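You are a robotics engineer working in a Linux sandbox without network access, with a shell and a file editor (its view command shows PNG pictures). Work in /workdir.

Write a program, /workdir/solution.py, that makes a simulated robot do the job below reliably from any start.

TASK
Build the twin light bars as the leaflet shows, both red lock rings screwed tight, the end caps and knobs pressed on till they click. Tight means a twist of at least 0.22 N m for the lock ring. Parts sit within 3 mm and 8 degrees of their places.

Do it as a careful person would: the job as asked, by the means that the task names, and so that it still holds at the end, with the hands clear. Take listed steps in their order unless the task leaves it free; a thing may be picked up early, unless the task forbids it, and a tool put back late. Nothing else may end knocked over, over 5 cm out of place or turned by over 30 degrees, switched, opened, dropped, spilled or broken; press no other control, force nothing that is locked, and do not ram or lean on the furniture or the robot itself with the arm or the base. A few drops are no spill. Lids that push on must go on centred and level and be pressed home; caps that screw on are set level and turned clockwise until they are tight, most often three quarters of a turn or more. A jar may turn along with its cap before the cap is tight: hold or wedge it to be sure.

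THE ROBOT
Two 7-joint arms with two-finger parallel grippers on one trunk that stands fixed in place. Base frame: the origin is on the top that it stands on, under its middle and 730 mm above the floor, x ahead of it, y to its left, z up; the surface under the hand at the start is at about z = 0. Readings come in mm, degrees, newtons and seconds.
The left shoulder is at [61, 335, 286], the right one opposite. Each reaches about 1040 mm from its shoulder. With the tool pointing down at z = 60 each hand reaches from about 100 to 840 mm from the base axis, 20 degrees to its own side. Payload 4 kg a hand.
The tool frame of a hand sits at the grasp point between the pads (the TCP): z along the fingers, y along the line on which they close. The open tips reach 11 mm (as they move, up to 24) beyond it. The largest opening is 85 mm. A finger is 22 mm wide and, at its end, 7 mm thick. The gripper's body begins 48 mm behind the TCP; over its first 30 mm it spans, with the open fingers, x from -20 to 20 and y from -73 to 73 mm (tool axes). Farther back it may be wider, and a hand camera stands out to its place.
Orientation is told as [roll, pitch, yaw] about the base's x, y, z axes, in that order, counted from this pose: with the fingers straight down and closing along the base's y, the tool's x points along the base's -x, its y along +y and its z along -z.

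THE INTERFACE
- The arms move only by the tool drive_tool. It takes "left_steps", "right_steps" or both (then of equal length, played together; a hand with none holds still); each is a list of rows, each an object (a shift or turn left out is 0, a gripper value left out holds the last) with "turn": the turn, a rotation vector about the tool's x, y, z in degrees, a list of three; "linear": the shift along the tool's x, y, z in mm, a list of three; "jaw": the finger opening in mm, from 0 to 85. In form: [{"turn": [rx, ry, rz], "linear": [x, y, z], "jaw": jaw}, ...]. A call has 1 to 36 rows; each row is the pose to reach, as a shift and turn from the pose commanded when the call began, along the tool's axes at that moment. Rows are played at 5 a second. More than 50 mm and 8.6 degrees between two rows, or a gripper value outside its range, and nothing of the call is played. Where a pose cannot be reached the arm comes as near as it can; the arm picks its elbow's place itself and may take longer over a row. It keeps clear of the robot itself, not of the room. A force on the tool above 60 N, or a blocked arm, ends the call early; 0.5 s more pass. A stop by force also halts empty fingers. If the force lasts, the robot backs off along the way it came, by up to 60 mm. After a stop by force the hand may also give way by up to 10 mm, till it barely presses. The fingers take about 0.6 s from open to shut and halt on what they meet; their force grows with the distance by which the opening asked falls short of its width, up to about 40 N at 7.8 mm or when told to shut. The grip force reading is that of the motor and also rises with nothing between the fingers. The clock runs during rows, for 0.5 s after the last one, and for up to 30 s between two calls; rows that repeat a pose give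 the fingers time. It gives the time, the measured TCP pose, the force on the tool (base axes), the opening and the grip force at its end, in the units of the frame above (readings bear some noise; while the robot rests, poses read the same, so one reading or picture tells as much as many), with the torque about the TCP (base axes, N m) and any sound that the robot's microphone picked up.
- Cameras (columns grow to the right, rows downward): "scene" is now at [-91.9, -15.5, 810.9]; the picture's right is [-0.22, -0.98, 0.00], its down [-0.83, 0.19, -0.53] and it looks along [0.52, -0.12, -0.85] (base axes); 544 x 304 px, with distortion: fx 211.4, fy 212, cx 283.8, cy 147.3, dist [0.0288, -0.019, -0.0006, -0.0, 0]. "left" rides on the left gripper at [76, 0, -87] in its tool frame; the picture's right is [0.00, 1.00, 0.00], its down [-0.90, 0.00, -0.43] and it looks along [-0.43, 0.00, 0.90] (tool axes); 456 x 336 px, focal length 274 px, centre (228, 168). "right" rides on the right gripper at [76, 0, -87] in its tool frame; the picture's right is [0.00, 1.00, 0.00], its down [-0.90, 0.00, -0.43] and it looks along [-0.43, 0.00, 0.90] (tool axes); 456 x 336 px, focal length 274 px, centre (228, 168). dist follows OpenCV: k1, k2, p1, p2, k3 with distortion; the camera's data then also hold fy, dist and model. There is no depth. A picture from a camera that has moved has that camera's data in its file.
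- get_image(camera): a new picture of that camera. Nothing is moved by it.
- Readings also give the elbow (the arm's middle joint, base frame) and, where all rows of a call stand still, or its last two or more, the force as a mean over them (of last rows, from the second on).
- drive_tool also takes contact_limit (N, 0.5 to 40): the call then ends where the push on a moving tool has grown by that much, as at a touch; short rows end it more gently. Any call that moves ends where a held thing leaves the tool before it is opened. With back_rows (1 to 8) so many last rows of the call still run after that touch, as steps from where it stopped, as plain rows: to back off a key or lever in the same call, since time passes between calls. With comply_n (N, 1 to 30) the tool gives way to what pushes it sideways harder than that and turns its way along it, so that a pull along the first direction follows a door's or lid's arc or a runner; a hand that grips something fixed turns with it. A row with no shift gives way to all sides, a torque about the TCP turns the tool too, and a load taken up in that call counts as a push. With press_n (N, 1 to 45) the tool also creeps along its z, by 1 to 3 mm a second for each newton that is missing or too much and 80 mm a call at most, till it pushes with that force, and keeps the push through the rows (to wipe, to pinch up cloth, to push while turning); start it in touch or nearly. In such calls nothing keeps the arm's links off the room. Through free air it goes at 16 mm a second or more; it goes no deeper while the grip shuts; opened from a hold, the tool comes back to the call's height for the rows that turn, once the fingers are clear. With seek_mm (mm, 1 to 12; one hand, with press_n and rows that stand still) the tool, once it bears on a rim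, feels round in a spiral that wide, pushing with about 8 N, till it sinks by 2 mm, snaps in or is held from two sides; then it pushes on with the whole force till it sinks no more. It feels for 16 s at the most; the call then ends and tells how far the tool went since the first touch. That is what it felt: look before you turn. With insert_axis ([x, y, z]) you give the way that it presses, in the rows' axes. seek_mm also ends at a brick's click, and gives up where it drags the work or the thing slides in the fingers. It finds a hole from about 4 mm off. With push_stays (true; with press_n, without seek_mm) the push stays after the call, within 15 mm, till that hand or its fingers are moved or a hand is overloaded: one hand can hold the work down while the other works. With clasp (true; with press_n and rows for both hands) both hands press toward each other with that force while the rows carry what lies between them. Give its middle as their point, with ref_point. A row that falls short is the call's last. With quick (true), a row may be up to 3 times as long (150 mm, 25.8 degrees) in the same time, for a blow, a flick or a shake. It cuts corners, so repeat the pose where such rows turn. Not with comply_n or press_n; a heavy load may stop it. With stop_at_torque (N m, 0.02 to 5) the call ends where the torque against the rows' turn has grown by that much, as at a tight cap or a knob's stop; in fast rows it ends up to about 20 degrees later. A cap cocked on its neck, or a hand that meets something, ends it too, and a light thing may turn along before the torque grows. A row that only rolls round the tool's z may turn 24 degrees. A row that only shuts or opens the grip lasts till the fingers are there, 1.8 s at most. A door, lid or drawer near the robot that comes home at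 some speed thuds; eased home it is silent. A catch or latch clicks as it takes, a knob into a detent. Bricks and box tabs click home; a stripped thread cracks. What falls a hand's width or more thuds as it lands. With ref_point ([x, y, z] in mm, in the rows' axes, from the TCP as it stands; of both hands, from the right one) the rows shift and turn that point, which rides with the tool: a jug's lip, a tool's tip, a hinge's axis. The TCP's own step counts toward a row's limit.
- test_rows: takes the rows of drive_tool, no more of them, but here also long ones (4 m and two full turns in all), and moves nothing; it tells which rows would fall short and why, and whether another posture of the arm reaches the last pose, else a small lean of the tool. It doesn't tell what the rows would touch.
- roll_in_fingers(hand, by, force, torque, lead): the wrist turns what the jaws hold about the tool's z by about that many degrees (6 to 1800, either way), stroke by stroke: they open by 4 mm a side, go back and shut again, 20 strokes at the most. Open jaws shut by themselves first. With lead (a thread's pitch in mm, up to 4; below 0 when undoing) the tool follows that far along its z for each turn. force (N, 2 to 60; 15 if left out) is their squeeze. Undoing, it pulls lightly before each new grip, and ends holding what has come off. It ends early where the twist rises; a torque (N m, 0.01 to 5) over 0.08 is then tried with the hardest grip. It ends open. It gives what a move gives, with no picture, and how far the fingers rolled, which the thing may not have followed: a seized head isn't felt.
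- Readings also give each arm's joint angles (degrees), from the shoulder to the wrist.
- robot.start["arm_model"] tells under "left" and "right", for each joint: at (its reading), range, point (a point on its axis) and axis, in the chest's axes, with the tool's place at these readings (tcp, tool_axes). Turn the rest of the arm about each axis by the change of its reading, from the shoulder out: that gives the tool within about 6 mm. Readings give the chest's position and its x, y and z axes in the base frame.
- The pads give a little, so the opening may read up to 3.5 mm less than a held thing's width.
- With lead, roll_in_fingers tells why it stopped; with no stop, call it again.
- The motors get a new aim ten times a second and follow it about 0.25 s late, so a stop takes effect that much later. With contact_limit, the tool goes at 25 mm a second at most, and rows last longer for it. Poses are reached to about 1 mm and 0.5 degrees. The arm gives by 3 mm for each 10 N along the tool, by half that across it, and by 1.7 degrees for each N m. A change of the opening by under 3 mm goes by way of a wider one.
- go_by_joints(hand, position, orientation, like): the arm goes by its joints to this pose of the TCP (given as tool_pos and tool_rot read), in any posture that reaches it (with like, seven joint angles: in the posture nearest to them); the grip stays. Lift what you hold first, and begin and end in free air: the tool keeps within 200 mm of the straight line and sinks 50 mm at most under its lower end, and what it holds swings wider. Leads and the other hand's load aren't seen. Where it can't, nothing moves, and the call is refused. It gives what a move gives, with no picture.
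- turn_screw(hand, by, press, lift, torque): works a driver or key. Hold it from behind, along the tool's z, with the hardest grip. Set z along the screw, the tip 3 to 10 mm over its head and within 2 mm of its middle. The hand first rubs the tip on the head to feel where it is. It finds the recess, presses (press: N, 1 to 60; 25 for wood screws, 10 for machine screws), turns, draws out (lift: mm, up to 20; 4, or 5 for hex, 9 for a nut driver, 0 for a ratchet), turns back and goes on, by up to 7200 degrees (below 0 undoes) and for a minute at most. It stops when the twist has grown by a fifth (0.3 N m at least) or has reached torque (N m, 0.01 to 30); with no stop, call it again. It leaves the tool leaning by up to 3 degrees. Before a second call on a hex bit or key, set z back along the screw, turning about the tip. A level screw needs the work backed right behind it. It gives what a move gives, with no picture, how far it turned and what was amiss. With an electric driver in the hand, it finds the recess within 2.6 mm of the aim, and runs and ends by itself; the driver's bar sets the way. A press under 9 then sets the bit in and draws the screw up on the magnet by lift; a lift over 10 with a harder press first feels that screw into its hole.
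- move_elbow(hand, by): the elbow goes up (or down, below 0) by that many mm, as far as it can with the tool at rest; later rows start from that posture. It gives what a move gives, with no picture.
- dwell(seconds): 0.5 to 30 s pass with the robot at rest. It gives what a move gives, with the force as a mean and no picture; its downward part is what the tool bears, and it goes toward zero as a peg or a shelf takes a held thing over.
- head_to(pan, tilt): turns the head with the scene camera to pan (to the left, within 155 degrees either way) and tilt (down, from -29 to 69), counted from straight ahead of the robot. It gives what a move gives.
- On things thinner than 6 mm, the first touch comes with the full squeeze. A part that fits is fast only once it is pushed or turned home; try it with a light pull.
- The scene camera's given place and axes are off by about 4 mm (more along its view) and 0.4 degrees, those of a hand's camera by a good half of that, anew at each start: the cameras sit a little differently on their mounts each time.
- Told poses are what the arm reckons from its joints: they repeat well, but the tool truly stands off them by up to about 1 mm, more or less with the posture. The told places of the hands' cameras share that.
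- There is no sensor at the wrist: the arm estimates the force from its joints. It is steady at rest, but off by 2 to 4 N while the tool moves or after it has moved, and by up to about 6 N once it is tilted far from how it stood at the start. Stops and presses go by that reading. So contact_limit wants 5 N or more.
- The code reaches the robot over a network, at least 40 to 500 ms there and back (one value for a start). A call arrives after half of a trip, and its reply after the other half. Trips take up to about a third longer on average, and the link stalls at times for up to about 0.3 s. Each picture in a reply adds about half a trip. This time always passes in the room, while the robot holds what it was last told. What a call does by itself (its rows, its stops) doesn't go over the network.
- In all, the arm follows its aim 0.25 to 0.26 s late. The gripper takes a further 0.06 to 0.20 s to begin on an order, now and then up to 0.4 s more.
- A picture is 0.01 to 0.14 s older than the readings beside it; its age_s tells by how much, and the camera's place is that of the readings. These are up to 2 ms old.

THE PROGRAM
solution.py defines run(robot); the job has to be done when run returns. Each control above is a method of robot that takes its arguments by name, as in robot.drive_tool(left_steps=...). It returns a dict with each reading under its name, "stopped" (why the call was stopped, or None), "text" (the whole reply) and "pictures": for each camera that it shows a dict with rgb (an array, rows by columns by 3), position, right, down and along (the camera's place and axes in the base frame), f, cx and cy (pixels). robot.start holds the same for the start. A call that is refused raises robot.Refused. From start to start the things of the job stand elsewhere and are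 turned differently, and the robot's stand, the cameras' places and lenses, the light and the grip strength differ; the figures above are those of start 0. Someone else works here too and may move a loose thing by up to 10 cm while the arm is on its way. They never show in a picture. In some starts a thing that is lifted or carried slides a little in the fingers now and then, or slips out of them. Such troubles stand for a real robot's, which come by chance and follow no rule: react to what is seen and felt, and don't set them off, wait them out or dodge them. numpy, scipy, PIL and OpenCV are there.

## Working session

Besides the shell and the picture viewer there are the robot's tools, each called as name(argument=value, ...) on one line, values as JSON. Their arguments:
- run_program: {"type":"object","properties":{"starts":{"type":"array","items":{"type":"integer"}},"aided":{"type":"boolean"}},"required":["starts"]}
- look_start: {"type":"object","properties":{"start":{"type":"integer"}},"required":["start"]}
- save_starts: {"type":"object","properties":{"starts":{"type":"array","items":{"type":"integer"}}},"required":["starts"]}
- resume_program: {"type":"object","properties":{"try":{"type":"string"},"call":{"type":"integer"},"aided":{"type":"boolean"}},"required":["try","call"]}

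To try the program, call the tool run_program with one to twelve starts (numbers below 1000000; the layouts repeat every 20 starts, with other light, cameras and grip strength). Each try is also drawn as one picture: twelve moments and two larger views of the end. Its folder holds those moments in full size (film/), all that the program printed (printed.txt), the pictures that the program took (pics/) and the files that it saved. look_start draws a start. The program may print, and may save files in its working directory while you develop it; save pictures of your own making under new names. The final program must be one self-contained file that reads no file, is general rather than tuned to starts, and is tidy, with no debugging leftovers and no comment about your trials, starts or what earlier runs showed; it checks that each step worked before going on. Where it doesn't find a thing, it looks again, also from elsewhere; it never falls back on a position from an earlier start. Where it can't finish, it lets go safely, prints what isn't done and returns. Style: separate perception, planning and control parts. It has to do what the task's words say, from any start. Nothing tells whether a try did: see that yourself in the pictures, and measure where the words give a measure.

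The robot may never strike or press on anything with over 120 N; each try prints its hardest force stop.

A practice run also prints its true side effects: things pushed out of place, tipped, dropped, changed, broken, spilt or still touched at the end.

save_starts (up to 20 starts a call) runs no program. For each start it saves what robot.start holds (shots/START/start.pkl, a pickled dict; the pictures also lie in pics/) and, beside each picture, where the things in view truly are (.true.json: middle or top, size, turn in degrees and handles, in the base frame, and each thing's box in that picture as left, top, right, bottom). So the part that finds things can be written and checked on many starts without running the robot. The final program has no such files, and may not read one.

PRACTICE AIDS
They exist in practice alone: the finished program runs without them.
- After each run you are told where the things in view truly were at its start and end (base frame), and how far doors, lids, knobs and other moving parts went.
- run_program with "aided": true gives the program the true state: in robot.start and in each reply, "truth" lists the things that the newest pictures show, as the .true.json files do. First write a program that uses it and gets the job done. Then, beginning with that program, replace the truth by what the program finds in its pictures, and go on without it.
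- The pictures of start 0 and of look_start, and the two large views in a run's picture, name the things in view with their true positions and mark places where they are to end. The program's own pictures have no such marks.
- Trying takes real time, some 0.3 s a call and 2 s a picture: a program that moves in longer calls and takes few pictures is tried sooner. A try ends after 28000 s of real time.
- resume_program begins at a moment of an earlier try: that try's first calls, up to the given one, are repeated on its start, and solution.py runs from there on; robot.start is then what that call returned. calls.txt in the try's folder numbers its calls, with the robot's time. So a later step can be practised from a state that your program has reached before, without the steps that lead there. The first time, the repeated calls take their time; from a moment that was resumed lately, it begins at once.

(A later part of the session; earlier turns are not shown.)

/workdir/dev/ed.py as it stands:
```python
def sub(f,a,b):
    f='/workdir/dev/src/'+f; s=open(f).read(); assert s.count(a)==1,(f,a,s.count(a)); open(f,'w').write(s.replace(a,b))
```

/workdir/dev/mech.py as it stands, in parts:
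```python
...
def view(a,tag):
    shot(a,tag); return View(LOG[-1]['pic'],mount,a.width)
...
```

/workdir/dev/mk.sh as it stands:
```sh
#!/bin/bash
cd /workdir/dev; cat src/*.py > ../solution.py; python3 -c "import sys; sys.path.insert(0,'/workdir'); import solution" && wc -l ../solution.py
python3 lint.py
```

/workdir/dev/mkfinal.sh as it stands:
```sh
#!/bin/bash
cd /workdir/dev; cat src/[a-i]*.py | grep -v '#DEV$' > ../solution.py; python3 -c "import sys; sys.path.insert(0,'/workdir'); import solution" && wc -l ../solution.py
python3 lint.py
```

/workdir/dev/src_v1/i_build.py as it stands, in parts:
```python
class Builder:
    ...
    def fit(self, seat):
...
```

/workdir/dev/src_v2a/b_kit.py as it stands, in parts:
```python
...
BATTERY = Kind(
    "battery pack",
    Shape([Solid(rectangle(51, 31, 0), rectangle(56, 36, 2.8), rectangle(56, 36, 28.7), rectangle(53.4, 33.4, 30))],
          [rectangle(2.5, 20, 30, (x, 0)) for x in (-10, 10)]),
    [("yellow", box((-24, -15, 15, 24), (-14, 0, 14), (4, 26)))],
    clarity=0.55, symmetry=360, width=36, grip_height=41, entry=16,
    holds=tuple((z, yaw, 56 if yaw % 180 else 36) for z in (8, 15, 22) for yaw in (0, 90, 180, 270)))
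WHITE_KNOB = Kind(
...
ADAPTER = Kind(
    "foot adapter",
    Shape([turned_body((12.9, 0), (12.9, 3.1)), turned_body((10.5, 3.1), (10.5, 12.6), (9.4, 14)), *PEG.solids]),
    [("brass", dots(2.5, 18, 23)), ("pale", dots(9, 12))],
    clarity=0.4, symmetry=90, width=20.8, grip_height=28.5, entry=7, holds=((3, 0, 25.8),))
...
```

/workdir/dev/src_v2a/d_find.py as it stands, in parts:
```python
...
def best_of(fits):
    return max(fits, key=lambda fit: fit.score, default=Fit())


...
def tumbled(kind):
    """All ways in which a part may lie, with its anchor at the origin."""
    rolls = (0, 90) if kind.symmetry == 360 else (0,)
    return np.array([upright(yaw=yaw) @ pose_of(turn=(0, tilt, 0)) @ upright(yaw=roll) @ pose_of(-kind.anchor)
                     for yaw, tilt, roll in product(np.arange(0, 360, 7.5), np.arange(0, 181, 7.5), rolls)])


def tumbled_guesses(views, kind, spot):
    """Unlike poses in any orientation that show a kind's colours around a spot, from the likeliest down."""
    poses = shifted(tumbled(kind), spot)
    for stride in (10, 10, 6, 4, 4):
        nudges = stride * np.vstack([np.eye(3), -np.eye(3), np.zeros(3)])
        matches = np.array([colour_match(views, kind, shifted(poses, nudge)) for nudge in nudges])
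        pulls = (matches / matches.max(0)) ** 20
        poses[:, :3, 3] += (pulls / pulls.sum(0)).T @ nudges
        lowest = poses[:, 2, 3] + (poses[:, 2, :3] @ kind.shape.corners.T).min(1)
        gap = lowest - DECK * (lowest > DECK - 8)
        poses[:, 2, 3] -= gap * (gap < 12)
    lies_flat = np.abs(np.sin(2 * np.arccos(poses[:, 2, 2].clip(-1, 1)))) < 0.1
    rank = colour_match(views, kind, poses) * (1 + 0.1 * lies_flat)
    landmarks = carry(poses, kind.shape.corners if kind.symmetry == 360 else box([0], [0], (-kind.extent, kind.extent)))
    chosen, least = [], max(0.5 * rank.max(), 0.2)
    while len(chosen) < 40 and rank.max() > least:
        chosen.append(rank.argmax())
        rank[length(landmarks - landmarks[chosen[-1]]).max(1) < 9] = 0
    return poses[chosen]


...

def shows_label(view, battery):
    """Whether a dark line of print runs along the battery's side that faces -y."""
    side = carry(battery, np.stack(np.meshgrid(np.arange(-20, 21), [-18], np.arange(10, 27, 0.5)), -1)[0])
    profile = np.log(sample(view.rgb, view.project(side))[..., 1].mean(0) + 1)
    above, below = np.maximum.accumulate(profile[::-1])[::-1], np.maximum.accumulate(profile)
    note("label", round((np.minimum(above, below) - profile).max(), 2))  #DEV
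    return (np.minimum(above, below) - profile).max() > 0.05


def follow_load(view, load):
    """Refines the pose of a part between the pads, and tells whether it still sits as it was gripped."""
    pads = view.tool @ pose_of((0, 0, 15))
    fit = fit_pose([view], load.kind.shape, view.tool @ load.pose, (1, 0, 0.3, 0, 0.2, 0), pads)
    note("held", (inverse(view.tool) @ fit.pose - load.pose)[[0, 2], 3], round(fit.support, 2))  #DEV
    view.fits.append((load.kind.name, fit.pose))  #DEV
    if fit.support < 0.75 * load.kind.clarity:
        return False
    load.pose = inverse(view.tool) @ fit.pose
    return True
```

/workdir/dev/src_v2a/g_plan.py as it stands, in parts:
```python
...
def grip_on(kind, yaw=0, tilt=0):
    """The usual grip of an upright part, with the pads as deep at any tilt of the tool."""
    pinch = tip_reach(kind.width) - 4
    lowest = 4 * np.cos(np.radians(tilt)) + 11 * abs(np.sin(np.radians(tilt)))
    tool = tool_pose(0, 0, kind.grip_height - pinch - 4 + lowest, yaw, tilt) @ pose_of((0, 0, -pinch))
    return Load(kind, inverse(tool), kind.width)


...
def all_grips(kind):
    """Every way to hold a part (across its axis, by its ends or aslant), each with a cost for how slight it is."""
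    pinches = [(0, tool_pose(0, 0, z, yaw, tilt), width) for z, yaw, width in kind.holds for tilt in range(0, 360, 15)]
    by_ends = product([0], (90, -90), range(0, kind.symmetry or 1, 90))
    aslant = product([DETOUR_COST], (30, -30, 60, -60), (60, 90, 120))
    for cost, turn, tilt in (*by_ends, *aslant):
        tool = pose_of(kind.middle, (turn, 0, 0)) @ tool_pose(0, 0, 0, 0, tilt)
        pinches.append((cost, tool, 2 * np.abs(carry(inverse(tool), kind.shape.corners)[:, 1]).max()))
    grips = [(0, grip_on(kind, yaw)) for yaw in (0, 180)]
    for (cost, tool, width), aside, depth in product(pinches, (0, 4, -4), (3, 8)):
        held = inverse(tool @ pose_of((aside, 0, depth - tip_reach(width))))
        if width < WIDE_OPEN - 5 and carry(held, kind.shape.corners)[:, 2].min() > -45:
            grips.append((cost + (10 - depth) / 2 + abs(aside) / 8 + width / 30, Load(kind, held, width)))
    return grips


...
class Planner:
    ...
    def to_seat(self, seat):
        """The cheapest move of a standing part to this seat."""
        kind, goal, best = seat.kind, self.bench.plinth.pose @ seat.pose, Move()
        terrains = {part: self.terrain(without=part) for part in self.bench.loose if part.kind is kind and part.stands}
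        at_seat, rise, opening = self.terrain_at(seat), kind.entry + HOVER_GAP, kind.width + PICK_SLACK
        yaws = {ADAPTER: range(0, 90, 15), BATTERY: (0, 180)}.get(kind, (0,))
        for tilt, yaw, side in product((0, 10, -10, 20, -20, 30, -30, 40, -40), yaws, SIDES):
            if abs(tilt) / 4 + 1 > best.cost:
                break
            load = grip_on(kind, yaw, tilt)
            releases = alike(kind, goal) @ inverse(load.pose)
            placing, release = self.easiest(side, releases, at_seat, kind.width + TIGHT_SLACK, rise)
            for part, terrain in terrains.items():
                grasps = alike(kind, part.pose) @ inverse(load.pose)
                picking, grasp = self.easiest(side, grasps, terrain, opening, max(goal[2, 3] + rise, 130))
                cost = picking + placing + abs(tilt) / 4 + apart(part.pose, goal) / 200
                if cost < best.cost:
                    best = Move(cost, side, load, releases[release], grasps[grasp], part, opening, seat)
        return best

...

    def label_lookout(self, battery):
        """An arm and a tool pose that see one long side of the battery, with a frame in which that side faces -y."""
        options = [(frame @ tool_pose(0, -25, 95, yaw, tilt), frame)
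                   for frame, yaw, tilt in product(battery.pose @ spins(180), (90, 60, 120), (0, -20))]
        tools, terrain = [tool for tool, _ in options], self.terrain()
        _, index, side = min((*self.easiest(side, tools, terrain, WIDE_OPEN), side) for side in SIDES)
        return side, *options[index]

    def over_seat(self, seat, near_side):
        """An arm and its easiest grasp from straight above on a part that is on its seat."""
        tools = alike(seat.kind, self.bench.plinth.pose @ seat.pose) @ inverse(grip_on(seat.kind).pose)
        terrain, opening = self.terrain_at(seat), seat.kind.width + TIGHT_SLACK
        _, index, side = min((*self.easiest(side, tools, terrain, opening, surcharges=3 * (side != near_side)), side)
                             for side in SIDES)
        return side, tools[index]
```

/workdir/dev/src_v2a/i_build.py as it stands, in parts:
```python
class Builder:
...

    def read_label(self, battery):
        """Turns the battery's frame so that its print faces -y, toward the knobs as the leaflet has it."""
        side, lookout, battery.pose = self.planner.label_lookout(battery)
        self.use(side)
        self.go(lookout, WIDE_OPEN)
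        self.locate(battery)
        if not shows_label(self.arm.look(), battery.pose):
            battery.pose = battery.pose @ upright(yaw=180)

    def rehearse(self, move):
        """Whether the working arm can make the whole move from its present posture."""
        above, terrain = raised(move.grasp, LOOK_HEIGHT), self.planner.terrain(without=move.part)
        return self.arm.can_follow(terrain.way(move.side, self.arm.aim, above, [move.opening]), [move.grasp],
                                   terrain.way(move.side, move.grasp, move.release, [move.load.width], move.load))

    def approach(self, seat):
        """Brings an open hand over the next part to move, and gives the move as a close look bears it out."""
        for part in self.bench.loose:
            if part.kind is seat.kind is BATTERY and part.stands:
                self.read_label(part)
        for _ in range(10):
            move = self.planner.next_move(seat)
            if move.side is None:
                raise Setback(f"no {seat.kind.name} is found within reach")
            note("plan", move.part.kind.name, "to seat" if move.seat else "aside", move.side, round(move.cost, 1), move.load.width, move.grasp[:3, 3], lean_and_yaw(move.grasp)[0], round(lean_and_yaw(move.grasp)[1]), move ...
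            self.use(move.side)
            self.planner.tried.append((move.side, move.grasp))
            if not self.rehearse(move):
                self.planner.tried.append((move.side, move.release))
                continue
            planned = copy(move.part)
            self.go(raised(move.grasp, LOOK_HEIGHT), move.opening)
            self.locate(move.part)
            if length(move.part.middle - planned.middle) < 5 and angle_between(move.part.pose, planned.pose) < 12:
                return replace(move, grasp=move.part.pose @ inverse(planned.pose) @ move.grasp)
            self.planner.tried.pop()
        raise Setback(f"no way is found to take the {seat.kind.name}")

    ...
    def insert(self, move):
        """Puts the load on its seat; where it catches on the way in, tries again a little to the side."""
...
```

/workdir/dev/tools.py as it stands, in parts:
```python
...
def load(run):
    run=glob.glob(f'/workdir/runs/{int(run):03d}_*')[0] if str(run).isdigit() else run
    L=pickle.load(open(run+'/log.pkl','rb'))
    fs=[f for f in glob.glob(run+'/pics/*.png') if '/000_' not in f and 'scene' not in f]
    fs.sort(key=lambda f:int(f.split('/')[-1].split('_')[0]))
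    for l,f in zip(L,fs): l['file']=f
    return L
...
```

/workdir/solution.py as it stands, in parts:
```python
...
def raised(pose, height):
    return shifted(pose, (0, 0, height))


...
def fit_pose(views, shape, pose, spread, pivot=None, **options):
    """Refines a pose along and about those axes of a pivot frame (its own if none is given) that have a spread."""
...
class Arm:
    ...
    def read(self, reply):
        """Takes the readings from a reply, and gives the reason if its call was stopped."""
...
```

```bash
cd /workdir/dev; cp /workdir/solution.py /workdir/dev/solution_run026.py; sed -n 140,156p src/d_find.py; sed -n 286,300p src/g_plan.py; sed -n 124,150p src/i_build.py
cat > /tmp/e.py <<'E'
import sys,re; sys.path.insert(0,'/workdir/dev')
from ed import sub
def cut(f,a,b):
    p='/workdir/dev/src/'+f; s=open(p).read(); i=s.index(a); j=s.index(b,i); open(p,'w').write(s[:i]+s[j:])
cut('d_find.py','def shows_label','def follow_load')
cut('g_plan.py','    def label_lookout','    def over_seat')
cut('i_build.py','    def read_label','    def rehearse')
sub('i_build.py','''        for part in self.bench.loose:
            if part.kind is seat.kind is BATTERY and part.stands:
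                self.read_label(part)
''','')
sub('b_kit.py','''    clarity=0.55, symmetry=360, width=36, grip_height=41, entry=16,
    holds=tuple((z, yaw, 56 if yaw % 180 else 36) for z in (8, 15, 22) for yaw in (0, 90, 180, 270)))''',
'''    clarity=0.55, symmetry=180, width=36, grip_height=41, entry=16,
    holds=tuple((z, yaw, width) for z in (8, 15, 22) for yaw, width in ((0, 36), (90, 56))))''')
sub('d_find.py','rolls = (0, 90) if kind.symmetry == 360 else (0,)','rolls = (0, 90) if kind is BATTERY else (0,)')
sub('d_find.py','kind.shape.corners if kind.symmetry == 360 else','kind.shape.corners if kind is BATTERY else')
sub('g_plan.py','grips = [(0, grip_on(kind, yaw)) for yaw in (0, 180)]','grips = [(0, grip_on(kind))]')
sub('g_plan.py','yaws = {ADAPTER: range(0, 90, 15), BATTERY: (0, 180)}.get(kind, (0,))','yaws = range(0, 90, 15) if kind is ADAPTER else (0,)')
sub('d_find.py','''    fit = fit_pose([view], load.kind.shape, view.tool @ load.pose, (1, 0, 0.3, 0, 0.2, 0), pads)
''','''    poses = [view.tool @ raised(load.pose, slide) for slide in (0, -6, 6)]
    fit, *slid = (fit_pose([view], load.kind.shape, pose, (1, 0, 0.3, 0, 0.2, 0), pads) for pose in poses)
''')
sub('d_find.py','''    if fit.support < 0.75 * load.kind.clarity:''','''    if fit.support < max(0.75 * load.kind.clarity, best_of(slid).support):''')
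E
python3 /tmp/e.py; ./mk.sh; ls *.py
```

```text
        cost[abs(best - number) <= 4] = np.inf
    sure = (least + 0.01 < 0.6 * costs.min(0)) & shared & (levels[best] > 8)
    index = np.where(sure, best, -1).astype(np.int16)
    cv2.filterSpeckles(index, -1, 25, 1)
    return first.on_level(np.argwhere(index >= 0)[:, ::-1], levels[index[index >= 0]][:, None])


def shows_label(view, battery):
    """Whether a dark line of print runs along the battery's side that faces -y."""
    side = carry(battery, np.stack(np.meshgrid(np.arange(-20, 21), [-18], np.arange(10, 27, 0.5)), -1)[0])
    profile = np.log(sample(view.rgb, view.project(side))[..., 1].mean(0) + 1)
    above, below = np.maximum.accumulate(profile[::-1])[::-1], np.maximum.accumulate(profile)
    note("label", round((np.minimum(above, below) - profile).max(), 2))  #DEV
    return (np.minimum(above, below) - profile).max() > 0.05


def follow_load(view, load):
                    plans[side].append((cost - 20, tools[index]))
        side = min(plans, key=lambda side: sum(cost for cost, _ in plans[side]))
        return side, sorted((tool for _, tool in plans[side]), key=lambda tool: Posture(side, tool).roll)

    def label_lookout(self, battery):
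        """An arm and a tool pose that see one long side of the battery, with a frame in which that side faces -y."""
        options = [(frame @ tool_pose(0, -25, 95, yaw, tilt), frame)
                   for frame, yaw, tilt in product(battery.pose @ spins(180), (90, 60, 120), (0, -20))]
        tools, terrain = [tool for tool, _ in options], self.terrain()
        _, index, side = min((*self.easiest(side, tools, terrain, WIDE_OPEN), side) for side in SIDES)
        return side, *options[index]

    def over_seat(self, seat, near_side):
        """An arm and its easiest grasp from straight above on a part that is on its seat."""
        tools = alike(seat.kind, self.bench.plinth.pose @ seat.pose) @ inverse(grip_on(seat.kind).pose)
            self.bench.forget(part)
            raise Setback(f"the {part.kind.name} is not where it was")

    def read_label(self, battery):
        """Turns the battery's frame so that its print faces -y, toward the knobs as the leaflet has it."""
        side, lookout, battery.pose = self.planner.label_lookout(battery)
        self.use(side)
        self.go(lookout, WIDE_OPEN)
        self.locate(battery)
        if not shows_label(self.arm.look(), battery.pose):
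            battery.pose = battery.pose @ upright(yaw=180)

    def rehearse(self, move):
        """Whether the working arm can make the whole move from its present posture."""
        above, terrain = raised(move.grasp, LOOK_HEIGHT), self.planner.terrain(without=move.part)
        return self.arm.can_follow(terrain.way(move.side, self.arm.aim, above, [move.opening]), [move.grasp],
                                   terrain.way(move.side, move.grasp, move.release, [move.load.width], move.load))

    def approach(self, seat):
        """Brings an open hand over the next part to move, and gives the move as a close look bears it out."""
        for part in self.bench.loose:
            if part.kind is seat.kind is BATTERY and part.stands:
                self.read_label(part)
        for _ in range(10):
            move = self.planner.next_move(seat)
            if move.side is None:
                raise Setback(f"no {seat.kind.name} is found within reach")
1926 ../solution.py
unused: ['time']
long: [1912, 1920, 1922]
bycall.py
crop.py
dims.py
drop_hook.py
ed.py
env.py
kit0.py
lib0.py
lint.py
mech.py
mont.py
moved.py
pv.py
show.py
show2.py
solution_run026.py
stats.py
surv.py
t1.py
t10.py
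t11.py
t12.py
t13.py
t14.py
t15.py
t16.py
t17.py
t18.py
t19.py
t2.py
t20.py
t21.py
t22.py
t3.py
t4.py
t5.py
t6.py
t7.py
t8.py
t9.py
tools.py
```

```bash
cd /workdir/dev; cat mkdrop.sh drop_hook.py; cat brief.sh
```

```text
#!/bin/bash
cd /workdir/dev; ./mk.sh; (echo "SEED=$1; NDROPS=$2"; cat drop_hook.py) >> ../solution.py


DROPS={}
_travel=Arm.travel; _init=Builder.__init__
def _new_init(self,robot):
    global RNG
    RNG=np.random.default_rng(int(abs(sum(robot.start['left_tool_pos']))*10)+SEED)
    for k in RNG.choice(len(KINDS),NDROPS,replace=False): DROPS[KINDS[k]]=int(RNG.integers(sum(s.kind is KINDS[k] for s in SEATS)))+1
    note('DROPS',[(k.name,n) for k,n in DROPS.items()])
    _init(self,robot)
def _new_travel(self,goal,terrain,jaw=None):
    if self.load and self.load.kind in DROPS:
        DROPS[self.load.kind]-=1
        if DROPS[self.load.kind]==0:
            poses=terrain.way(self.side,self.aim,goal,[self.opening],self.load)
            k=int(RNG.integers(3,len(poses)))
            self.drive(poses[:k]); load,self.load=self.load,None
            note('DROP',load.kind.name,(self.aim@load.pose)[:3,3])
            self.drive((poses[k:]+poses[-1:]*4)[:4],load.width+6); self.load=load
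            self.drive([self.aim],0)
    _travel(self,goal,terrain,jaw)
Arm.travel=_new_travel; Builder.__init__=_new_init
_push_home=Builder.push_home; _pick=Builder.pick; SHORT={}; COUNT=[0]
def _new_push_home(self,kind,goal):
    if kind.clicks and kind not in SHORT and RNG.random()<0.4:
        SHORT[kind]=1; note('DROP short push',kind.name)
        self.arm.push(raised(goal,4),1.5,8); return True
    return _push_home(self,kind,goal)
def _new_pick(self,move):
    _pick(self,move)
    if COUNT[0]<1 and RNG.random()<0.08:
        COUNT[0]+=1; d=RNG.uniform(-7,7,3); note('DROP fake slide',move.part.kind.name,d)
        self.arm.load.pose=pose_of((d[0],0,d[1]))@turned_about((0,0,15),(0,d[2],0))@self.arm.load.pose
Builder.push_home=_new_push_home; Builder.pick=_new_pick
#!/bin/bash
# brief.sh GLOB : only the noteworthy lines
for d in /workdir/runs/$1; do echo "== $d"; grep -E "DROP|SETBACK|SLID|short|test |identify.* 0\.[3-9][0-9]?$|inspect|suspects|review gone|aside|press|unwind|thud|pop|crack" $d/notes.txt | cut -c1-${2:-170}; done
```

```bash
cd /workdir/dev; ./mkdrop.sh 11 1; sed -i "s/^    note('DROPS'/    DROPS[BATTERY]=1; note('DROPS'/; s/RNG.random()<0.08/RNG.random()<0.12/" ../solution.py; grep -n "DROPS\[BATTERY\]" ../solution.py
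```

```text
1926 ../solution.py
unused: ['time']
long: [1912, 1920, 1922]
1936:    DROPS[BATTERY]=1; note('DROPS',[(k.name,n) for k,n in DROPS.items()])
```

run_program(starts=[116,117,118,119,111,109], aided=true)

```text
start 116: the program ran to its end; ended at 2571 s after 1007 calls; force stops 0; side effects: none; picture: runs/027_start116/film.png
truly, at the start (base frame, mm): light bar plinth middle [345.0, -110.0, 24.0], turned -90.0 degrees; foot adapter middle [253.0, -16.0, 13.0], turned -114.0 degrees; light stick middle [228.0, -228.0, 54.0], turned 69.0 degrees; diffuser tube middle [147.0, 68.0, 39.0], turned 168.0 degrees; light stick middle [391.0, 87.0, 54.0], turned -164.0 degrees; diffuser tube middle [234.0, 99.0, 39.0], turned 167.0 degrees; diffuser tube middle [301.0, -329.0, 39.0], turned -69.0 degrees; light stick middle [443.0, -267.0, 54.0], turned -125.0 degrees; diffuser tube middle [358.0, -410.0, 39.0], turned 166.0 degrees; battery pack middle [434.0, -114.0, 15.0], turned 106.0 degrees; lock ring middle [151.0, 186.0, 8.0], turned -50.0 degrees; end cap middle [308.0, 66.0, 10.0], turned -99.0 degrees; blue knob middle [183.0, -215.0, 8.0], turned -96.0 degrees; lock ring middle [451.0, -383.0, 8.0], turned -29.0 degrees; end cap middle [537.0, -332.0, 10.0], turned 40.0 degrees; white knob middle [243.0, -115.0, 8.0], turned 22.0 degrees
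truly, at the end (base frame, mm): light bar plinth middle [345.0, -110.0, 24.0], turned -90.0 degrees; light stick middle [346.0, -15.0, 204.0], turned 90.0 degrees; diffuser tube middle [346.0, -15.0, 205.0], turned 137.0 degrees; light stick middle [345.0, -15.0, 108.0], turned -180.0 degrees; diffuser tube middle [345.0, -15.0, 109.0], turned 148.0 degrees; light stick middle [346.0, -205.0, 204.0], turned 1.0 degrees; diffuser tube middle [345.0, -206.0, 205.0], turned -49.0 degrees; light stick middle [345.0, -205.0, 108.0], turned -180.0 degrees; diffuser tube middle [346.0, -205.0, 109.0], turned -154.0 degrees; battery pack middle [362.0, -110.0, 27.0], turned 90.0 degrees; lock ring middle [345.0, -15.0, 39.0], turned -96.0 degrees; end cap middle [346.0, -15.0, 256.0], turned -109.0 degrees; blue knob middle [320.0, -82.0, 37.0], turned -72.0 degrees; lock ring middle [345.0, -205.0, 39.0], turned -16.0 degrees; end cap middle [346.0, -205.0, 256.0], turned 150.0 degrees; white knob middle [320.0, -138.0, 37.0], turned 98.0 degrees
Setback: the battery pack slipped out of the fingers.
Setback: the white knob slipped out of the fingers.
Setback: the foot adapter slipped out of the fingers.
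Setback: the foot adapter slipped out of the fingers.
Setback: the right arm fell short.
Setback: the left arm fell short.
Setback: the foot adapter slipped out of the fingers.
Setback: the foot adapter has slid in the fingers.
Setback: the light stick has slid in the fingers.
The twin light bars are built.

start 117: the program ran to its end; ended at 4295 s after 1724 calls; force stops 0; side effects: bars tube a0 on the floor; picture: runs/027_start117/film.png
truly, at the start (base frame, mm): light bar plinth middle [333.0, 58.0, 24.0], turned 89.0 degrees; foot adapter middle [336.0, 362.0, 13.0], turned 167.0 degrees; light stick middle [475.0, 53.0, 54.0], turned -38.0 degrees; diffuser tube middle [162.0, 342.0, 39.0], turned 56.0 degrees; light stick middle [420.0, 73.0, 54.0], turned 149.0 degrees; diffuser tube middle [470.0, 196.0, 39.0], turned -21.0 degrees; foot adapter middle [224.0, -57.0, 13.0], turned 169.0 degrees; light stick middle [395.0, -123.0, 54.0], turned -177.0 degrees; diffuser tube middle [270.0, -142.0, 39.0], turned 85.0 degrees; light stick middle [219.0, -179.0, 54.0], turned 101.0 degrees; diffuser tube middle [301.0, -207.0, 39.0], turned -142.0 degrees; battery pack middle [217.0, 111.0, 15.0], turned -141.0 degrees; lock ring middle [261.0, 236.0, 8.0], turned 54.0 degrees; end cap middle [410.0, 256.0, 10.0], turned -177.0 degrees; blue knob middle [149.0, 76.0, 8.0], turned 5.0 degrees; lock ring middle [428.0, -12.0, 8.0], turned 76.0 degrees
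truly, at the end (base frame, mm): light bar plinth middle [333.0, 58.0, 24.0], turned 89.0 degrees; foot adapter middle [334.0, 153.0, 53.0], turned 179.0 degrees; light stick middle [331.0, -37.0, 204.0], turned -91.0 degrees; light stick middle [334.0, 153.0, 108.0], turned 179.0 degrees; diffuser tube middle [334.0, 152.0, 109.0], turned -33.0 degrees; foot adapter middle [331.0, -37.0, 53.0], turned -180.0 degrees; light stick middle [331.0, -37.0, 108.0], turned -90.0 degrees; diffuser tube middle [331.0, -38.0, 109.0], turned 134.0 degrees; light stick middle [334.0, 152.0, 204.0], turned 178.0 degrees; diffuser tube middle [330.0, -37.0, 205.0], turned -124.0 degrees; battery pack middle [315.0, 59.0, 27.0], turned -91.0 degrees; lock ring middle [334.0, 153.0, 39.0], turned 29.0 degrees; end cap middle [410.0, 256.0, 10.0], turned -177.0 degrees; blue knob middle [357.0, 30.0, 37.0], turned -90.0 degrees; lock ring middle [331.0, -37.0, 39.0], turned 79.0 degrees; end cap middle [531.0, -219.0, 10.0], turned -109.0 degrees
Setback: the battery pack slipped out of the fingers.
Setback: the diffuser tube slipped out of the fingers.
Setback: the diffuser tube is not where it was.
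Setback: no diffuser tube is found within reach.
Setback: no diffuser tube is found within reach.
Setback: no diffuser tube is found within reach.
Setback: no diffuser tube is found within reach.
Setback: no diffuser tube is found within reach.
Setback: no diffuser tube is found within reach.
Setback: no diffuser tube is found within reach.
Setback: no diffuser tube is found within reach.
Setback: no diffuser tube is found within reach.
Setback: no diffuser tube is found within reach.
Setback: no diffuser tube is found within reach.
Setback: no diffuser tube is found within reach.
Setback: no diffuser tube is found within reach.
Setback: no diffuser tube is found within reach.
Setback: no diffuser tube is found within reach.
Setback: no diffuser tube is found within reach.
Setback: no diffuser tube is found within reach.
Setback: no diffuser tube is found within reach.
Not done: diffuser tube, end cap, end cap.

start 118: the program ran to its end; ended at 1823 s after 732 calls; force stops 0; side effects: none; picture: runs/027_start118/film.png
truly, at the start (base frame, mm): light bar plinth middle [295.0, -10.0, 24.0], turned -90.0 degrees; foot adapter middle [203.0, -57.0, 13.0], turned 174.0 degrees; light stick middle [97.0, 110.0, 54.0], turned -16.0 degrees; diffuser tube middle [318.0, 203.0, 39.0], turned 80.0 degrees; light stick middle [390.0, 231.0, 54.0], turned -10.0 degrees; diffuser tube middle [469.0, 203.0, 39.0], turned -180.0 degrees; foot adapter middle [400.0, -194.0, 13.0], turned -36.0 degrees; light stick middle [383.0, -88.0, 54.0], turned -113.0 degrees; diffuser tube middle [153.0, -144.0, 39.0], turned 48.0 degrees; light stick middle [200.0, 35.0, 54.0], turned 96.0 degrees; diffuser tube middle [108.0, 27.0, 39.0], turned 11.0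 degrees; battery pack middle [70.0, -71.0, 15.0], turned 95.0 degrees; lock ring middle [153.0, 183.0, 8.0], turned -69.0 degrees; end cap middle [25.0, 145.0, 10.0], turned -89.0 degrees; blue knob middle [221.0, 155.0, 8.0], turned 67.0 degrees; lock ring middle [349.0, -268.0, 8.0], turned 180.0 degrees
truly, at the end (base frame, mm): light bar plinth middle [295.0, -10.0, 24.0], turned -90.0 degrees; light stick middle [295.0, 84.0, 204.0], turned 0.0 degrees; diffuser tube middle [295.0, 84.0, 109.0], turned 80.0 degrees; diffuser tube middle [296.0, 84.0, 205.0], turned 130.0 degrees; diffuser tube middle [295.0, -105.0, 109.0], turned 69.0 degrees; light stick middle [295.0, 85.0, 108.0], turned 91.0 degrees; diffuser tube middle [295.0, -106.0, 205.0], turned -5.0 degrees; battery pack middle [312.0, -10.0, 27.0], turned 90.0 degrees; lock ring middle [295.0, 85.0, 39.0], turned -99.0 degrees; end cap middle [295.0, -105.0, 256.0], turned -141.0 degrees; blue knob middle [270.0, 18.0, 37.0], turned -14.0 degrees; lock ring middle [295.0, -105.0, 39.0], turned -167.0 degrees; end cap middle [295.0, 84.0, 256.0], turned 163.0 degrees; white knob middle [270.0, -38.0, 37.0], turned 39.0 degrees; side grip middle [440.0, 500.0, 45.0], turned -90.0 degrees; side grip middle [440.0, 438.0, 45.0], turned -90.0 degrees
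Setback: the battery pack slipped out of the fingers.
Setback: the battery pack is not where it was.
Setback: the foot adapter slipped out of the fingers.
The twin light bars are built.

start 119: the program ran to its end; ended at 4610 s after 1942 calls; force stops 0; side effects: none; picture: runs/027_start119/film.png
truly, at the start (base frame, mm): light bar plinth middle [361.0, 4.0, 24.0], turned -90.0 degrees; foot adapter middle [225.0, 135.0, 13.0], turned 120.0 degrees; light stick middle [231.0, 271.0, 54.0], turned 33.0 degrees; diffuser tube middle [432.0, 231.0, 39.0], turned 144.0 degrees; light stick middle [250.0, 45.0, 54.0], turned -2.0 degrees; diffuser tube middle [300.0, 277.0, 39.0], turned 63.0 degrees; foot adapter middle [427.0, -213.0, 13.0], turned 108.0 degrees; light stick middle [420.0, -266.0, 54.0], turned -82.0 degrees; diffuser tube middle [326.0, -381.0, 39.0], turned -34.0 degrees; light stick middle [178.0, -358.0, 54.0], turned -10.0 degrees; diffuser tube middle [346.0, -168.0, 39.0], turned -65.0 degrees; battery pack middle [56.0, 172.0, 15.0], turned 101.0 degrees; lock ring middle [128.0, 38.0, 8.0], turned -51.0 degrees; end cap middle [466.0, -39.0, 10.0], turned 167.0 degrees; blue knob middle [372.0, 220.0, 8.0], turned -52.0 degrees; lock ring middle [219.0, -230.0, 8.0], turned -121.0 degrees
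truly, at the end (base frame, mm): light bar plinth middle [361.0, 4.0, 24.0], turned -90.0 degrees; light stick middle [361.0, 99.0, 204.0], turned -1.0 degrees; diffuser tube middle [361.0, 98.0, 109.0], turned 115.0 degrees; diffuser tube middle [362.0, 99.0, 205.0], turned 42.0 degrees; diffuser tube middle [568.0, -666.0, 14.0], turned 107.0 degrees; light stick middle [361.0, -90.0, 204.0], turned 90.0 degrees; diffuser tube middle [361.0, -90.0, 109.0], turned -56.0 degrees; battery pack middle [378.0, 4.0, 27.0], turned 90.0 degrees; lock ring middle [361.0, 99.0, 39.0], turned -75.0 degrees; end cap middle [466.0, -39.0, 10.0], turned 167.0 degrees; blue knob middle [336.0, 32.0, 37.0], turned -51.0 degrees; lock ring middle [361.0, -91.0, 39.0], turned -118.0 degrees; end cap middle [302.0, -295.0, 10.0], turned 53.0 degrees; white knob middle [336.0, -24.0, 37.0], turned -104.0 degrees; side grip middle [490.0, 500.0, 45.0], turned -90.0 degrees; side grip middle [490.0, 438.0, 45.0], turned -90.0 degrees
Setback: no battery pack is found within reach.
Setback: the battery pack slipped out of the fingers.
Setback: the white knob has slid in the fingers.
Setback: the light stick slipped out of the fingers.
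Setback: the diffuser tube slipped out of the fingers.
Setback: no diffuser tube is found within reach.
Setback: no diffuser tube is found within reach.
Setback: no diffuser tube is found within reach.
Setback: no diffuser tube is found within reach.
Setback: no diffuser tube is found within reach.
Setback: no diffuser tube is found within reach.
Setback: no diffuser tube is found within reach.
Setback: no diffuser tube is found within reach.
Setback: no diffuser tube is found within reach.
Setback: no diffuser tube is found within reach.
Setback: no diffuser tube is found within reach.
Setback: no diffuser tube is found within reach.
Setback: no diffuser tube is found within reach.
Setback: no diffuser tube is found within reach.
Setback: no diffuser tube is found within reach.
Setback: no diffuser tube is found within reach.
Setback: no diffuser tube is found within reach.
Setback: no diffuser tube is found within reach.
Setback: no diffuser tube is found within reach.
Not done: diffuser tube, end cap, end cap.

start 111: the program ran to its end; ended at 1688 s after 779 calls; force stops 0; side effects: none; picture: runs/027_start111/film.png
truly, at the start (base frame, mm): light bar plinth middle [345.0, 60.0, 24.0], turned -90.0 degrees; foot adapter middle [197.0, 102.0, 13.0], turned -71.0 degrees; light stick middle [432.0, 104.0, 54.0], turned 57.0 degrees; diffuser tube middle [210.0, 362.0, 39.0], turned 85.0 degrees; light stick middle [125.0, 191.0, 54.0], turned 107.0 degrees; diffuser tube middle [329.0, 283.0, 39.0], turned -30.0 degrees; foot adapter middle [400.0, -161.0, 13.0], turned 168.0 degrees; light stick middle [265.0, -260.0, 54.0], turned 72.0 degrees; diffuser tube middle [463.0, -121.0, 39.0], turned 111.0 degrees; light stick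 middle [386.0, -258.0, 54.0], turned 37.0 degrees; diffuser tube middle [155.0, -174.0, 39.0], turned -94.0 degrees; battery pack middle [441.0, 294.0, 15.0], turned -21.0 degrees; lock ring middle [468.0, 185.0, 8.0], turned 83.0 degrees; end cap middle [466.0, -41.0, 10.0], turned 134.0 degrees; blue knob middle [483.0, 85.0, 8.0], turned -49.0 degrees; lock ring middle [232.0, -94.0, 8.0], turned 75.0 degrees
truly, at the end (base frame, mm): light bar plinth middle [345.0, 60.0, 24.0], turned -90.0 degrees; light stick middle [346.0, -35.0, 108.0], turned -90.0 degrees; diffuser tube middle [345.0, -35.0, 205.0], turned 115.0 degrees; light stick middle [345.0, 155.0, 108.0], turned -178.0 degrees; diffuser tube middle [345.0, 154.0, 205.0], turned -50.0 degrees; light stick middle [346.0, -35.0, 204.0], turned 90.0 degrees; diffuser tube middle [345.0, 154.0, 109.0], turned 141.0 degrees; light stick middle [345.0, 154.0, 204.0], turned 90.0 degrees; diffuser tube middle [347.0, -35.0, 109.0], turned -52.0 degrees; battery pack middle [362.0, 60.0, 27.0], turned -90.0 degrees; lock ring middle [345.0, 155.0, 39.0], turned -177.0 degrees; end cap middle [345.0, 154.0, 256.0], turned -126.0 degrees; blue knob middle [320.0, 88.0, 37.0], turned 111.0 degrees; lock ring middle [345.0, -35.0, 39.0], turned -31.0 degrees; end cap middle [346.0, -35.0, 256.0], turned -94.0 degrees; white knob middle [320.0, 32.0, 37.0], turned -105.0 degrees
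Setback: the battery pack slipped out of the fingers.
Setback: the white knob slipped out of the fingers.
Setback: the light stick has slid in the fingers.
Setback: the diffuser tube does not go onto its seat.
The twin light bars are built.

start 109: the program ran to its end; ended at 1614 s after 645 calls; force stops 0; side effects: none; picture: runs/027_start109/film.png
truly, at the start (base frame, mm): light bar plinth middle [295.0, 40.0, 24.0], turned -90.0 degrees; foot adapter middle [237.0, 210.0, 13.0], turned 37.0 degrees; light stick middle [423.0, 91.0, 54.0], turned -27.0 degrees; diffuser tube middle [160.0, 20.0, 39.0], turned 154.0 degrees; light stick middle [201.0, 157.0, 54.0], turned -57.0 degrees; diffuser tube middle [225.0, 334.0, 39.0], turned 58.0 degrees; foot adapter middle [131.0, -121.0, 13.0], turned -174.0 degrees; light stick middle [416.0, 10.0, 54.0], turned -17.0 degrees; diffuser tube middle [378.0, -231.0, 39.0], turned 40.0 degrees; light stick middle [372.0, 61.0, 54.0], turned 178.0 degrees; diffuser tube middle [432.0, -291.0, 39.0], turned -32.0 degrees; battery pack middle [292.0, -177.0, 15.0], turned 46.0 degrees; lock ring middle [295.0, 248.0, 8.0], turned -91.0 degrees; end cap middle [409.0, 157.0, 10.0], turned -79.0 degrees; blue knob middle [183.0, 73.0, 8.0], turned 81.0 degrees; lock ring middle [179.0, -295.0, 8.0], turned 7.0 degrees
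truly, at the end (base frame, mm): light bar plinth middle [295.0, 40.0, 24.0], turned -90.0 degrees; light stick middle [295.0, -56.0, 204.0], turned -91.0 degrees; diffuser tube middle [296.0, 134.0, 109.0], turned 143.0 degrees; light stick middle [296.0, 134.0, 108.0], turned 0.0 degrees; diffuser tube middle [295.0, -56.0, 205.0], turned -72.0 degrees; light stick middle [295.0, -56.0, 108.0], turned -1.0 degrees; diffuser tube middle [295.0, -56.0, 109.0], turned 70.0 degrees; diffuser tube middle [296.0, 135.0, 205.0], turned 17.0 degrees; battery pack middle [313.0, 40.0, 27.0], turned 90.0 degrees; lock ring middle [295.0, 135.0, 39.0], turned -118.0 degrees; end cap middle [295.0, -56.0, 256.0], turned -171.0 degrees; blue knob middle [270.0, 68.0, 37.0], turned 31.0 degrees; lock ring middle [295.0, -55.0, 39.0], turned -38.0 degrees; end cap middle [296.0, 134.0, 256.0], turned -132.0 degrees; white knob middle [270.0, 12.0, 37.0], turned 66.0 degrees; side grip middle [440.0, 488.0, 45.0], turned -90.0 degrees
Setback: the battery pack slipped out of the fingers.
Setback: the end cap slipped out of the fingers.
The twin light bars are built.
```

```bash
cd /workdir/dev; ./mkfinal.sh; for s in 117 119; do ./brief.sh 027_start$s 200 | grep -v " test " | head -42; done
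```

```text
1866 ../solution.py
unused: []
long: []
== /workdir/runs/027_start117
    -1 DROPS [('diffuser tube', 4), ('battery pack', 1)]
    51 DROP battery pack [216.3 110.4  41.9]
    51 SETBACK the battery pack slipped out of the fingers
    66 suspects battery pack [212 105   8] [278 100  62] [280 518  16] [218 104  15] [274  66  11] [332  57  39]
    66 inspect battery pack [212.5 105.    8. ] right 4
    70 identify battery pack [219.1 102.5  14.7] lean 0 0.88 0.98 overlap 0 0.87
    82 DROP fake slide blue knob [-2.1  1.4  0.1]
    86 DROP short push blue knob
    87 press -0.5 ['snap']
    147 DROP diffuser tube [261.5 208.1 182.1]
    147 reply None ['thud'] [-0.8  2.9  0.6]
    147 SETBACK the diffuser tube slipped out of the fingers
    147 reply None ['thud', 'thud, thud'] [-0.9  1.4  1.3]
    162 suspects diffuser tube [358  30   8] [286 183  39] [332  58  53]
    162 inspect diffuser tube [357.5  30.    8. ] left 4
    166 identify diffuser tube [330.5 -33.7 201.3] lean 1 0.74 0.95 overlap 0.67 0.72
    166 identify diffuser tube [319.1 135.1  97.6] lean 46 0.39 0.77 overlap 0.25 0.34
    166 plan diffuser tube aside left 7.6 27.6 [301.2 116.5 122.4] [ 33.1 -32.1   0. ] 52 [ 330.  -152.5   75. ] [ 0. -0.  0.] 120 ends at lean 0
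    167 SETBACK the diffuser tube is not where it was
    182 suspects diffuser tube [370  22   8] [75  5 80] [62 25 80] [319 135 177] [331  57  53]
    182 inspect diffuser tube [370.   22.5   8. ] left 4
    186 identify diffuser tube [324.9 -62.2 176.2] lean 90 0.43 0.81 overlap 0.25 0.38
    186 identify diffuser tube [338.2 -66.5 195.5] lean 90 0.34 0.88 overlap 0.11 0.32
    186 inspect diffuser tube [75.  5. 80.] right 4
    189 short [-56.3  80.8 384.8] [-10.  -17.3   0. ] -29.99999999999998 [-24.7  80.5 356.1] [ -61.   -24.7 -159.2   69.3    4.2   98.1   35.1] ["right hand out of reach, approached as far as the arm 
    189 short [ 380. -470.  370.] [ 0. -0.  0.] -119.99999999999997 [-20.1  74.4 356.5] [ -60.7  -23.4 -158.6   71.     4.2   97.3   34.5] ["right hand out of reach, approached as far as the arm can: 
    189 short [-56.3  80.8 384.8] [-10.  -17.3   0. ] -29.999999999999986 [ -4.3  12.5 386.2] [ 67.4  27.9 -71.6  76.8  30.9 110.3   4.7] ["right hand out of reach, approached as far as the arm can: r
    190 inspect diffuser tube [319.1 135.1 177. ] right 4
    190 short [319.1 132.6 268.9] [20. -0.  0.] 90.00000000000001 [ -3.   12.7 385.4] [ 67.1  27.8 -71.7  77.1  30.9 109.9   4.8] ["right hand out of reach, approached as far as the arm can: row 2 (ro
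    194 inspect diffuser tube [331.4  57.5  53.3] left 4
    198 SETBACK no diffuser tube is found within reach
    213 suspects diffuser tube [355  22   8] [ 58 -25  80] [319 135 177] [332  57  53]
    213 inspect diffuser tube [355.   22.5   8. ] left 4
    217 inspect diffuser tube [ 57.5 -25.   80. ] left 3
    220 short [380. 470. 370.] [ 0. -0.  0.] 119.99999999999997 [-69.4 -80.  354.4] [ 64.2  37.  -83.3  77.2  36.9  96.2   3.8] ["left hand out of reach, approached as far as the arm can: row 3 (row 3
    220 short [-69.4 -80.  370. ] [-0.1  0.1  0. ] 35.1 [-69.7 -80.4 358.6] [ 64.5  36.8 -83.2  76.3  36.7  96.9   4.1] ["left hand out of reach, approached as far as the arm can: row 1 (row 1: the ar
    220 inspect diffuser tube [319.1 135.1 177. ] right 4
    224 inspect diffuser tube [331.7  57.5  53.3] left 4
    228 identify diffuser tube [330.1 -37.5 104.3] lean 16 0.46 0.87 overlap 0.67 0.43
    228 SETBACK no diffuser tube is found within reach
    243 suspects diffuser tube [360  25   8] [62 25 80] [75  2 80] [319 135 177] [332  58  53]
== /workdir/runs/027_start119
    -1 DROPS [('diffuser tube', 4), ('battery pack', 1)]
    49 SETBACK no battery pack is found within reach
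    64 suspects battery pack [ 56 171  15] [361   5  39] [361   5  39]
    64 inspect battery pack [ 55.5 171.2  15. ] right 4
    68 identify battery pack [ 56.3 172.   15.2] lean 0 0.88 0.99 overlap 0 0.88
    70 DROP battery pack [ 55.2 171.8  56.4]
    70 SETBACK the battery pack slipped out of the fingers
    85 suspects battery pack [ 95 162   8] [102 159  15] [145 118  11] [361   5  39]
    85 inspect battery pack [ 95.  162.5   8. ] right 4
    89 identify battery pack [102.5 159.2  15.3] lean 0 0.91 0.97 overlap 0 0.9
    89 plan battery pack aside right 34.5 56 [102.5 159.2  26.5] [ 0. -0.  0.] 176 [235.  -47.5  26.5] [ 0. -0.  0.] -150 ends at lean 0
    89 plan battery pack aside right 34.6 56 [102.5 159.2  26.5] [ 0. -0.  0.] -4 [235.  -47.5  26.5] [ 0. -0.  0.] 180 ends at lean 0
    89 plan battery pack aside right 42.4 56 [108.2 158.8  24.9] [ 1.9 29.9 -0. ] 176 [237.9 -52.5  24.9] [26. 15. -0.] 120 ends at lean 0
    89 plan battery pack aside right 43.8 56 [108.2 158.8  24.9] [ 1.9 29.9 -0. ] -4 [240.  -50.4  24.9] [15. 26. -0.] -30 ends at lean 0
    92 inspect battery pack [235.  -47.5  15. ] left 4
    96 identify battery pack [234.6 -47.3  14.9] lean 0 0.87 0.99 overlap 0 0.87
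    103 DROP fake slide white knob [-0.5  3.6 -6.3]
    104 SETBACK the white knob has slid in the fingers
    105 inspect white knob [235.  -47.5   8. ] left 4
    109 identify white knob [232.9 -47.3   7.8] lean 0 0.54 0.99 overlap 0.0 0.54
    165 SETBACK the light stick slipped out of the fingers
    180 suspects light stick [235  50  80] [252  45   8] [380 215   8] [248  45 103] [375 -95  80] [ 420 -195   48] [225  52  62] [378  98  80] [232 138  36] [248  46  54] [318  63  39] [361   5  53]
    180 inspect light stick [235.  50.  80.] right 4
    184 identify light stick [247.9  45.5  54.2] lean 0 0.73 0.86 overlap 0.0 0.67
    221 DROP diffuser tube [ 338.9 -169.6  213.8]
    221 reply None ['thud'] [-1.1  0.4 -1.3]
    221 SETBACK the diffuser tube slipped out of the fingers
    236 suspects diffuser tube [335  38   8] [ 343 -109   58] [362   6  53]
    236 inspect diffuser tube [335.   37.5   8. ] right 4
    240 inspect diffuser tube [ 342.9 -108.5   58.2] right 4
    244 inspect diffuser tube [362.    5.6  53.3] right 4
    248 SETBACK no diffuser tube is found within reach
    263 suspects diffuser tube [335  35   8] [350  82 132] [ 343 -109   58] [362   6  53]
    263 inspect diffuser tube [335.  35.   8.] right 4
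    267 inspect diffuser tube [350.   82.5 132. ] right 4
    271 inspect diffuser tube [ 342.9 -108.5   58.2] right 4
    275 inspect diffuser tube [362.3   5.7  53.3] right 4
    279 SETBACK no diffuser tube is found within reach
    294 suspects diffuser tube [335  35   8] [360  85 132] [ 343 -109   58] [362   5  53]
    294 inspect diffuser tube [335.  35.   8.] right 4
    298 inspect diffuser tube [360.  85. 132.] left 4
```

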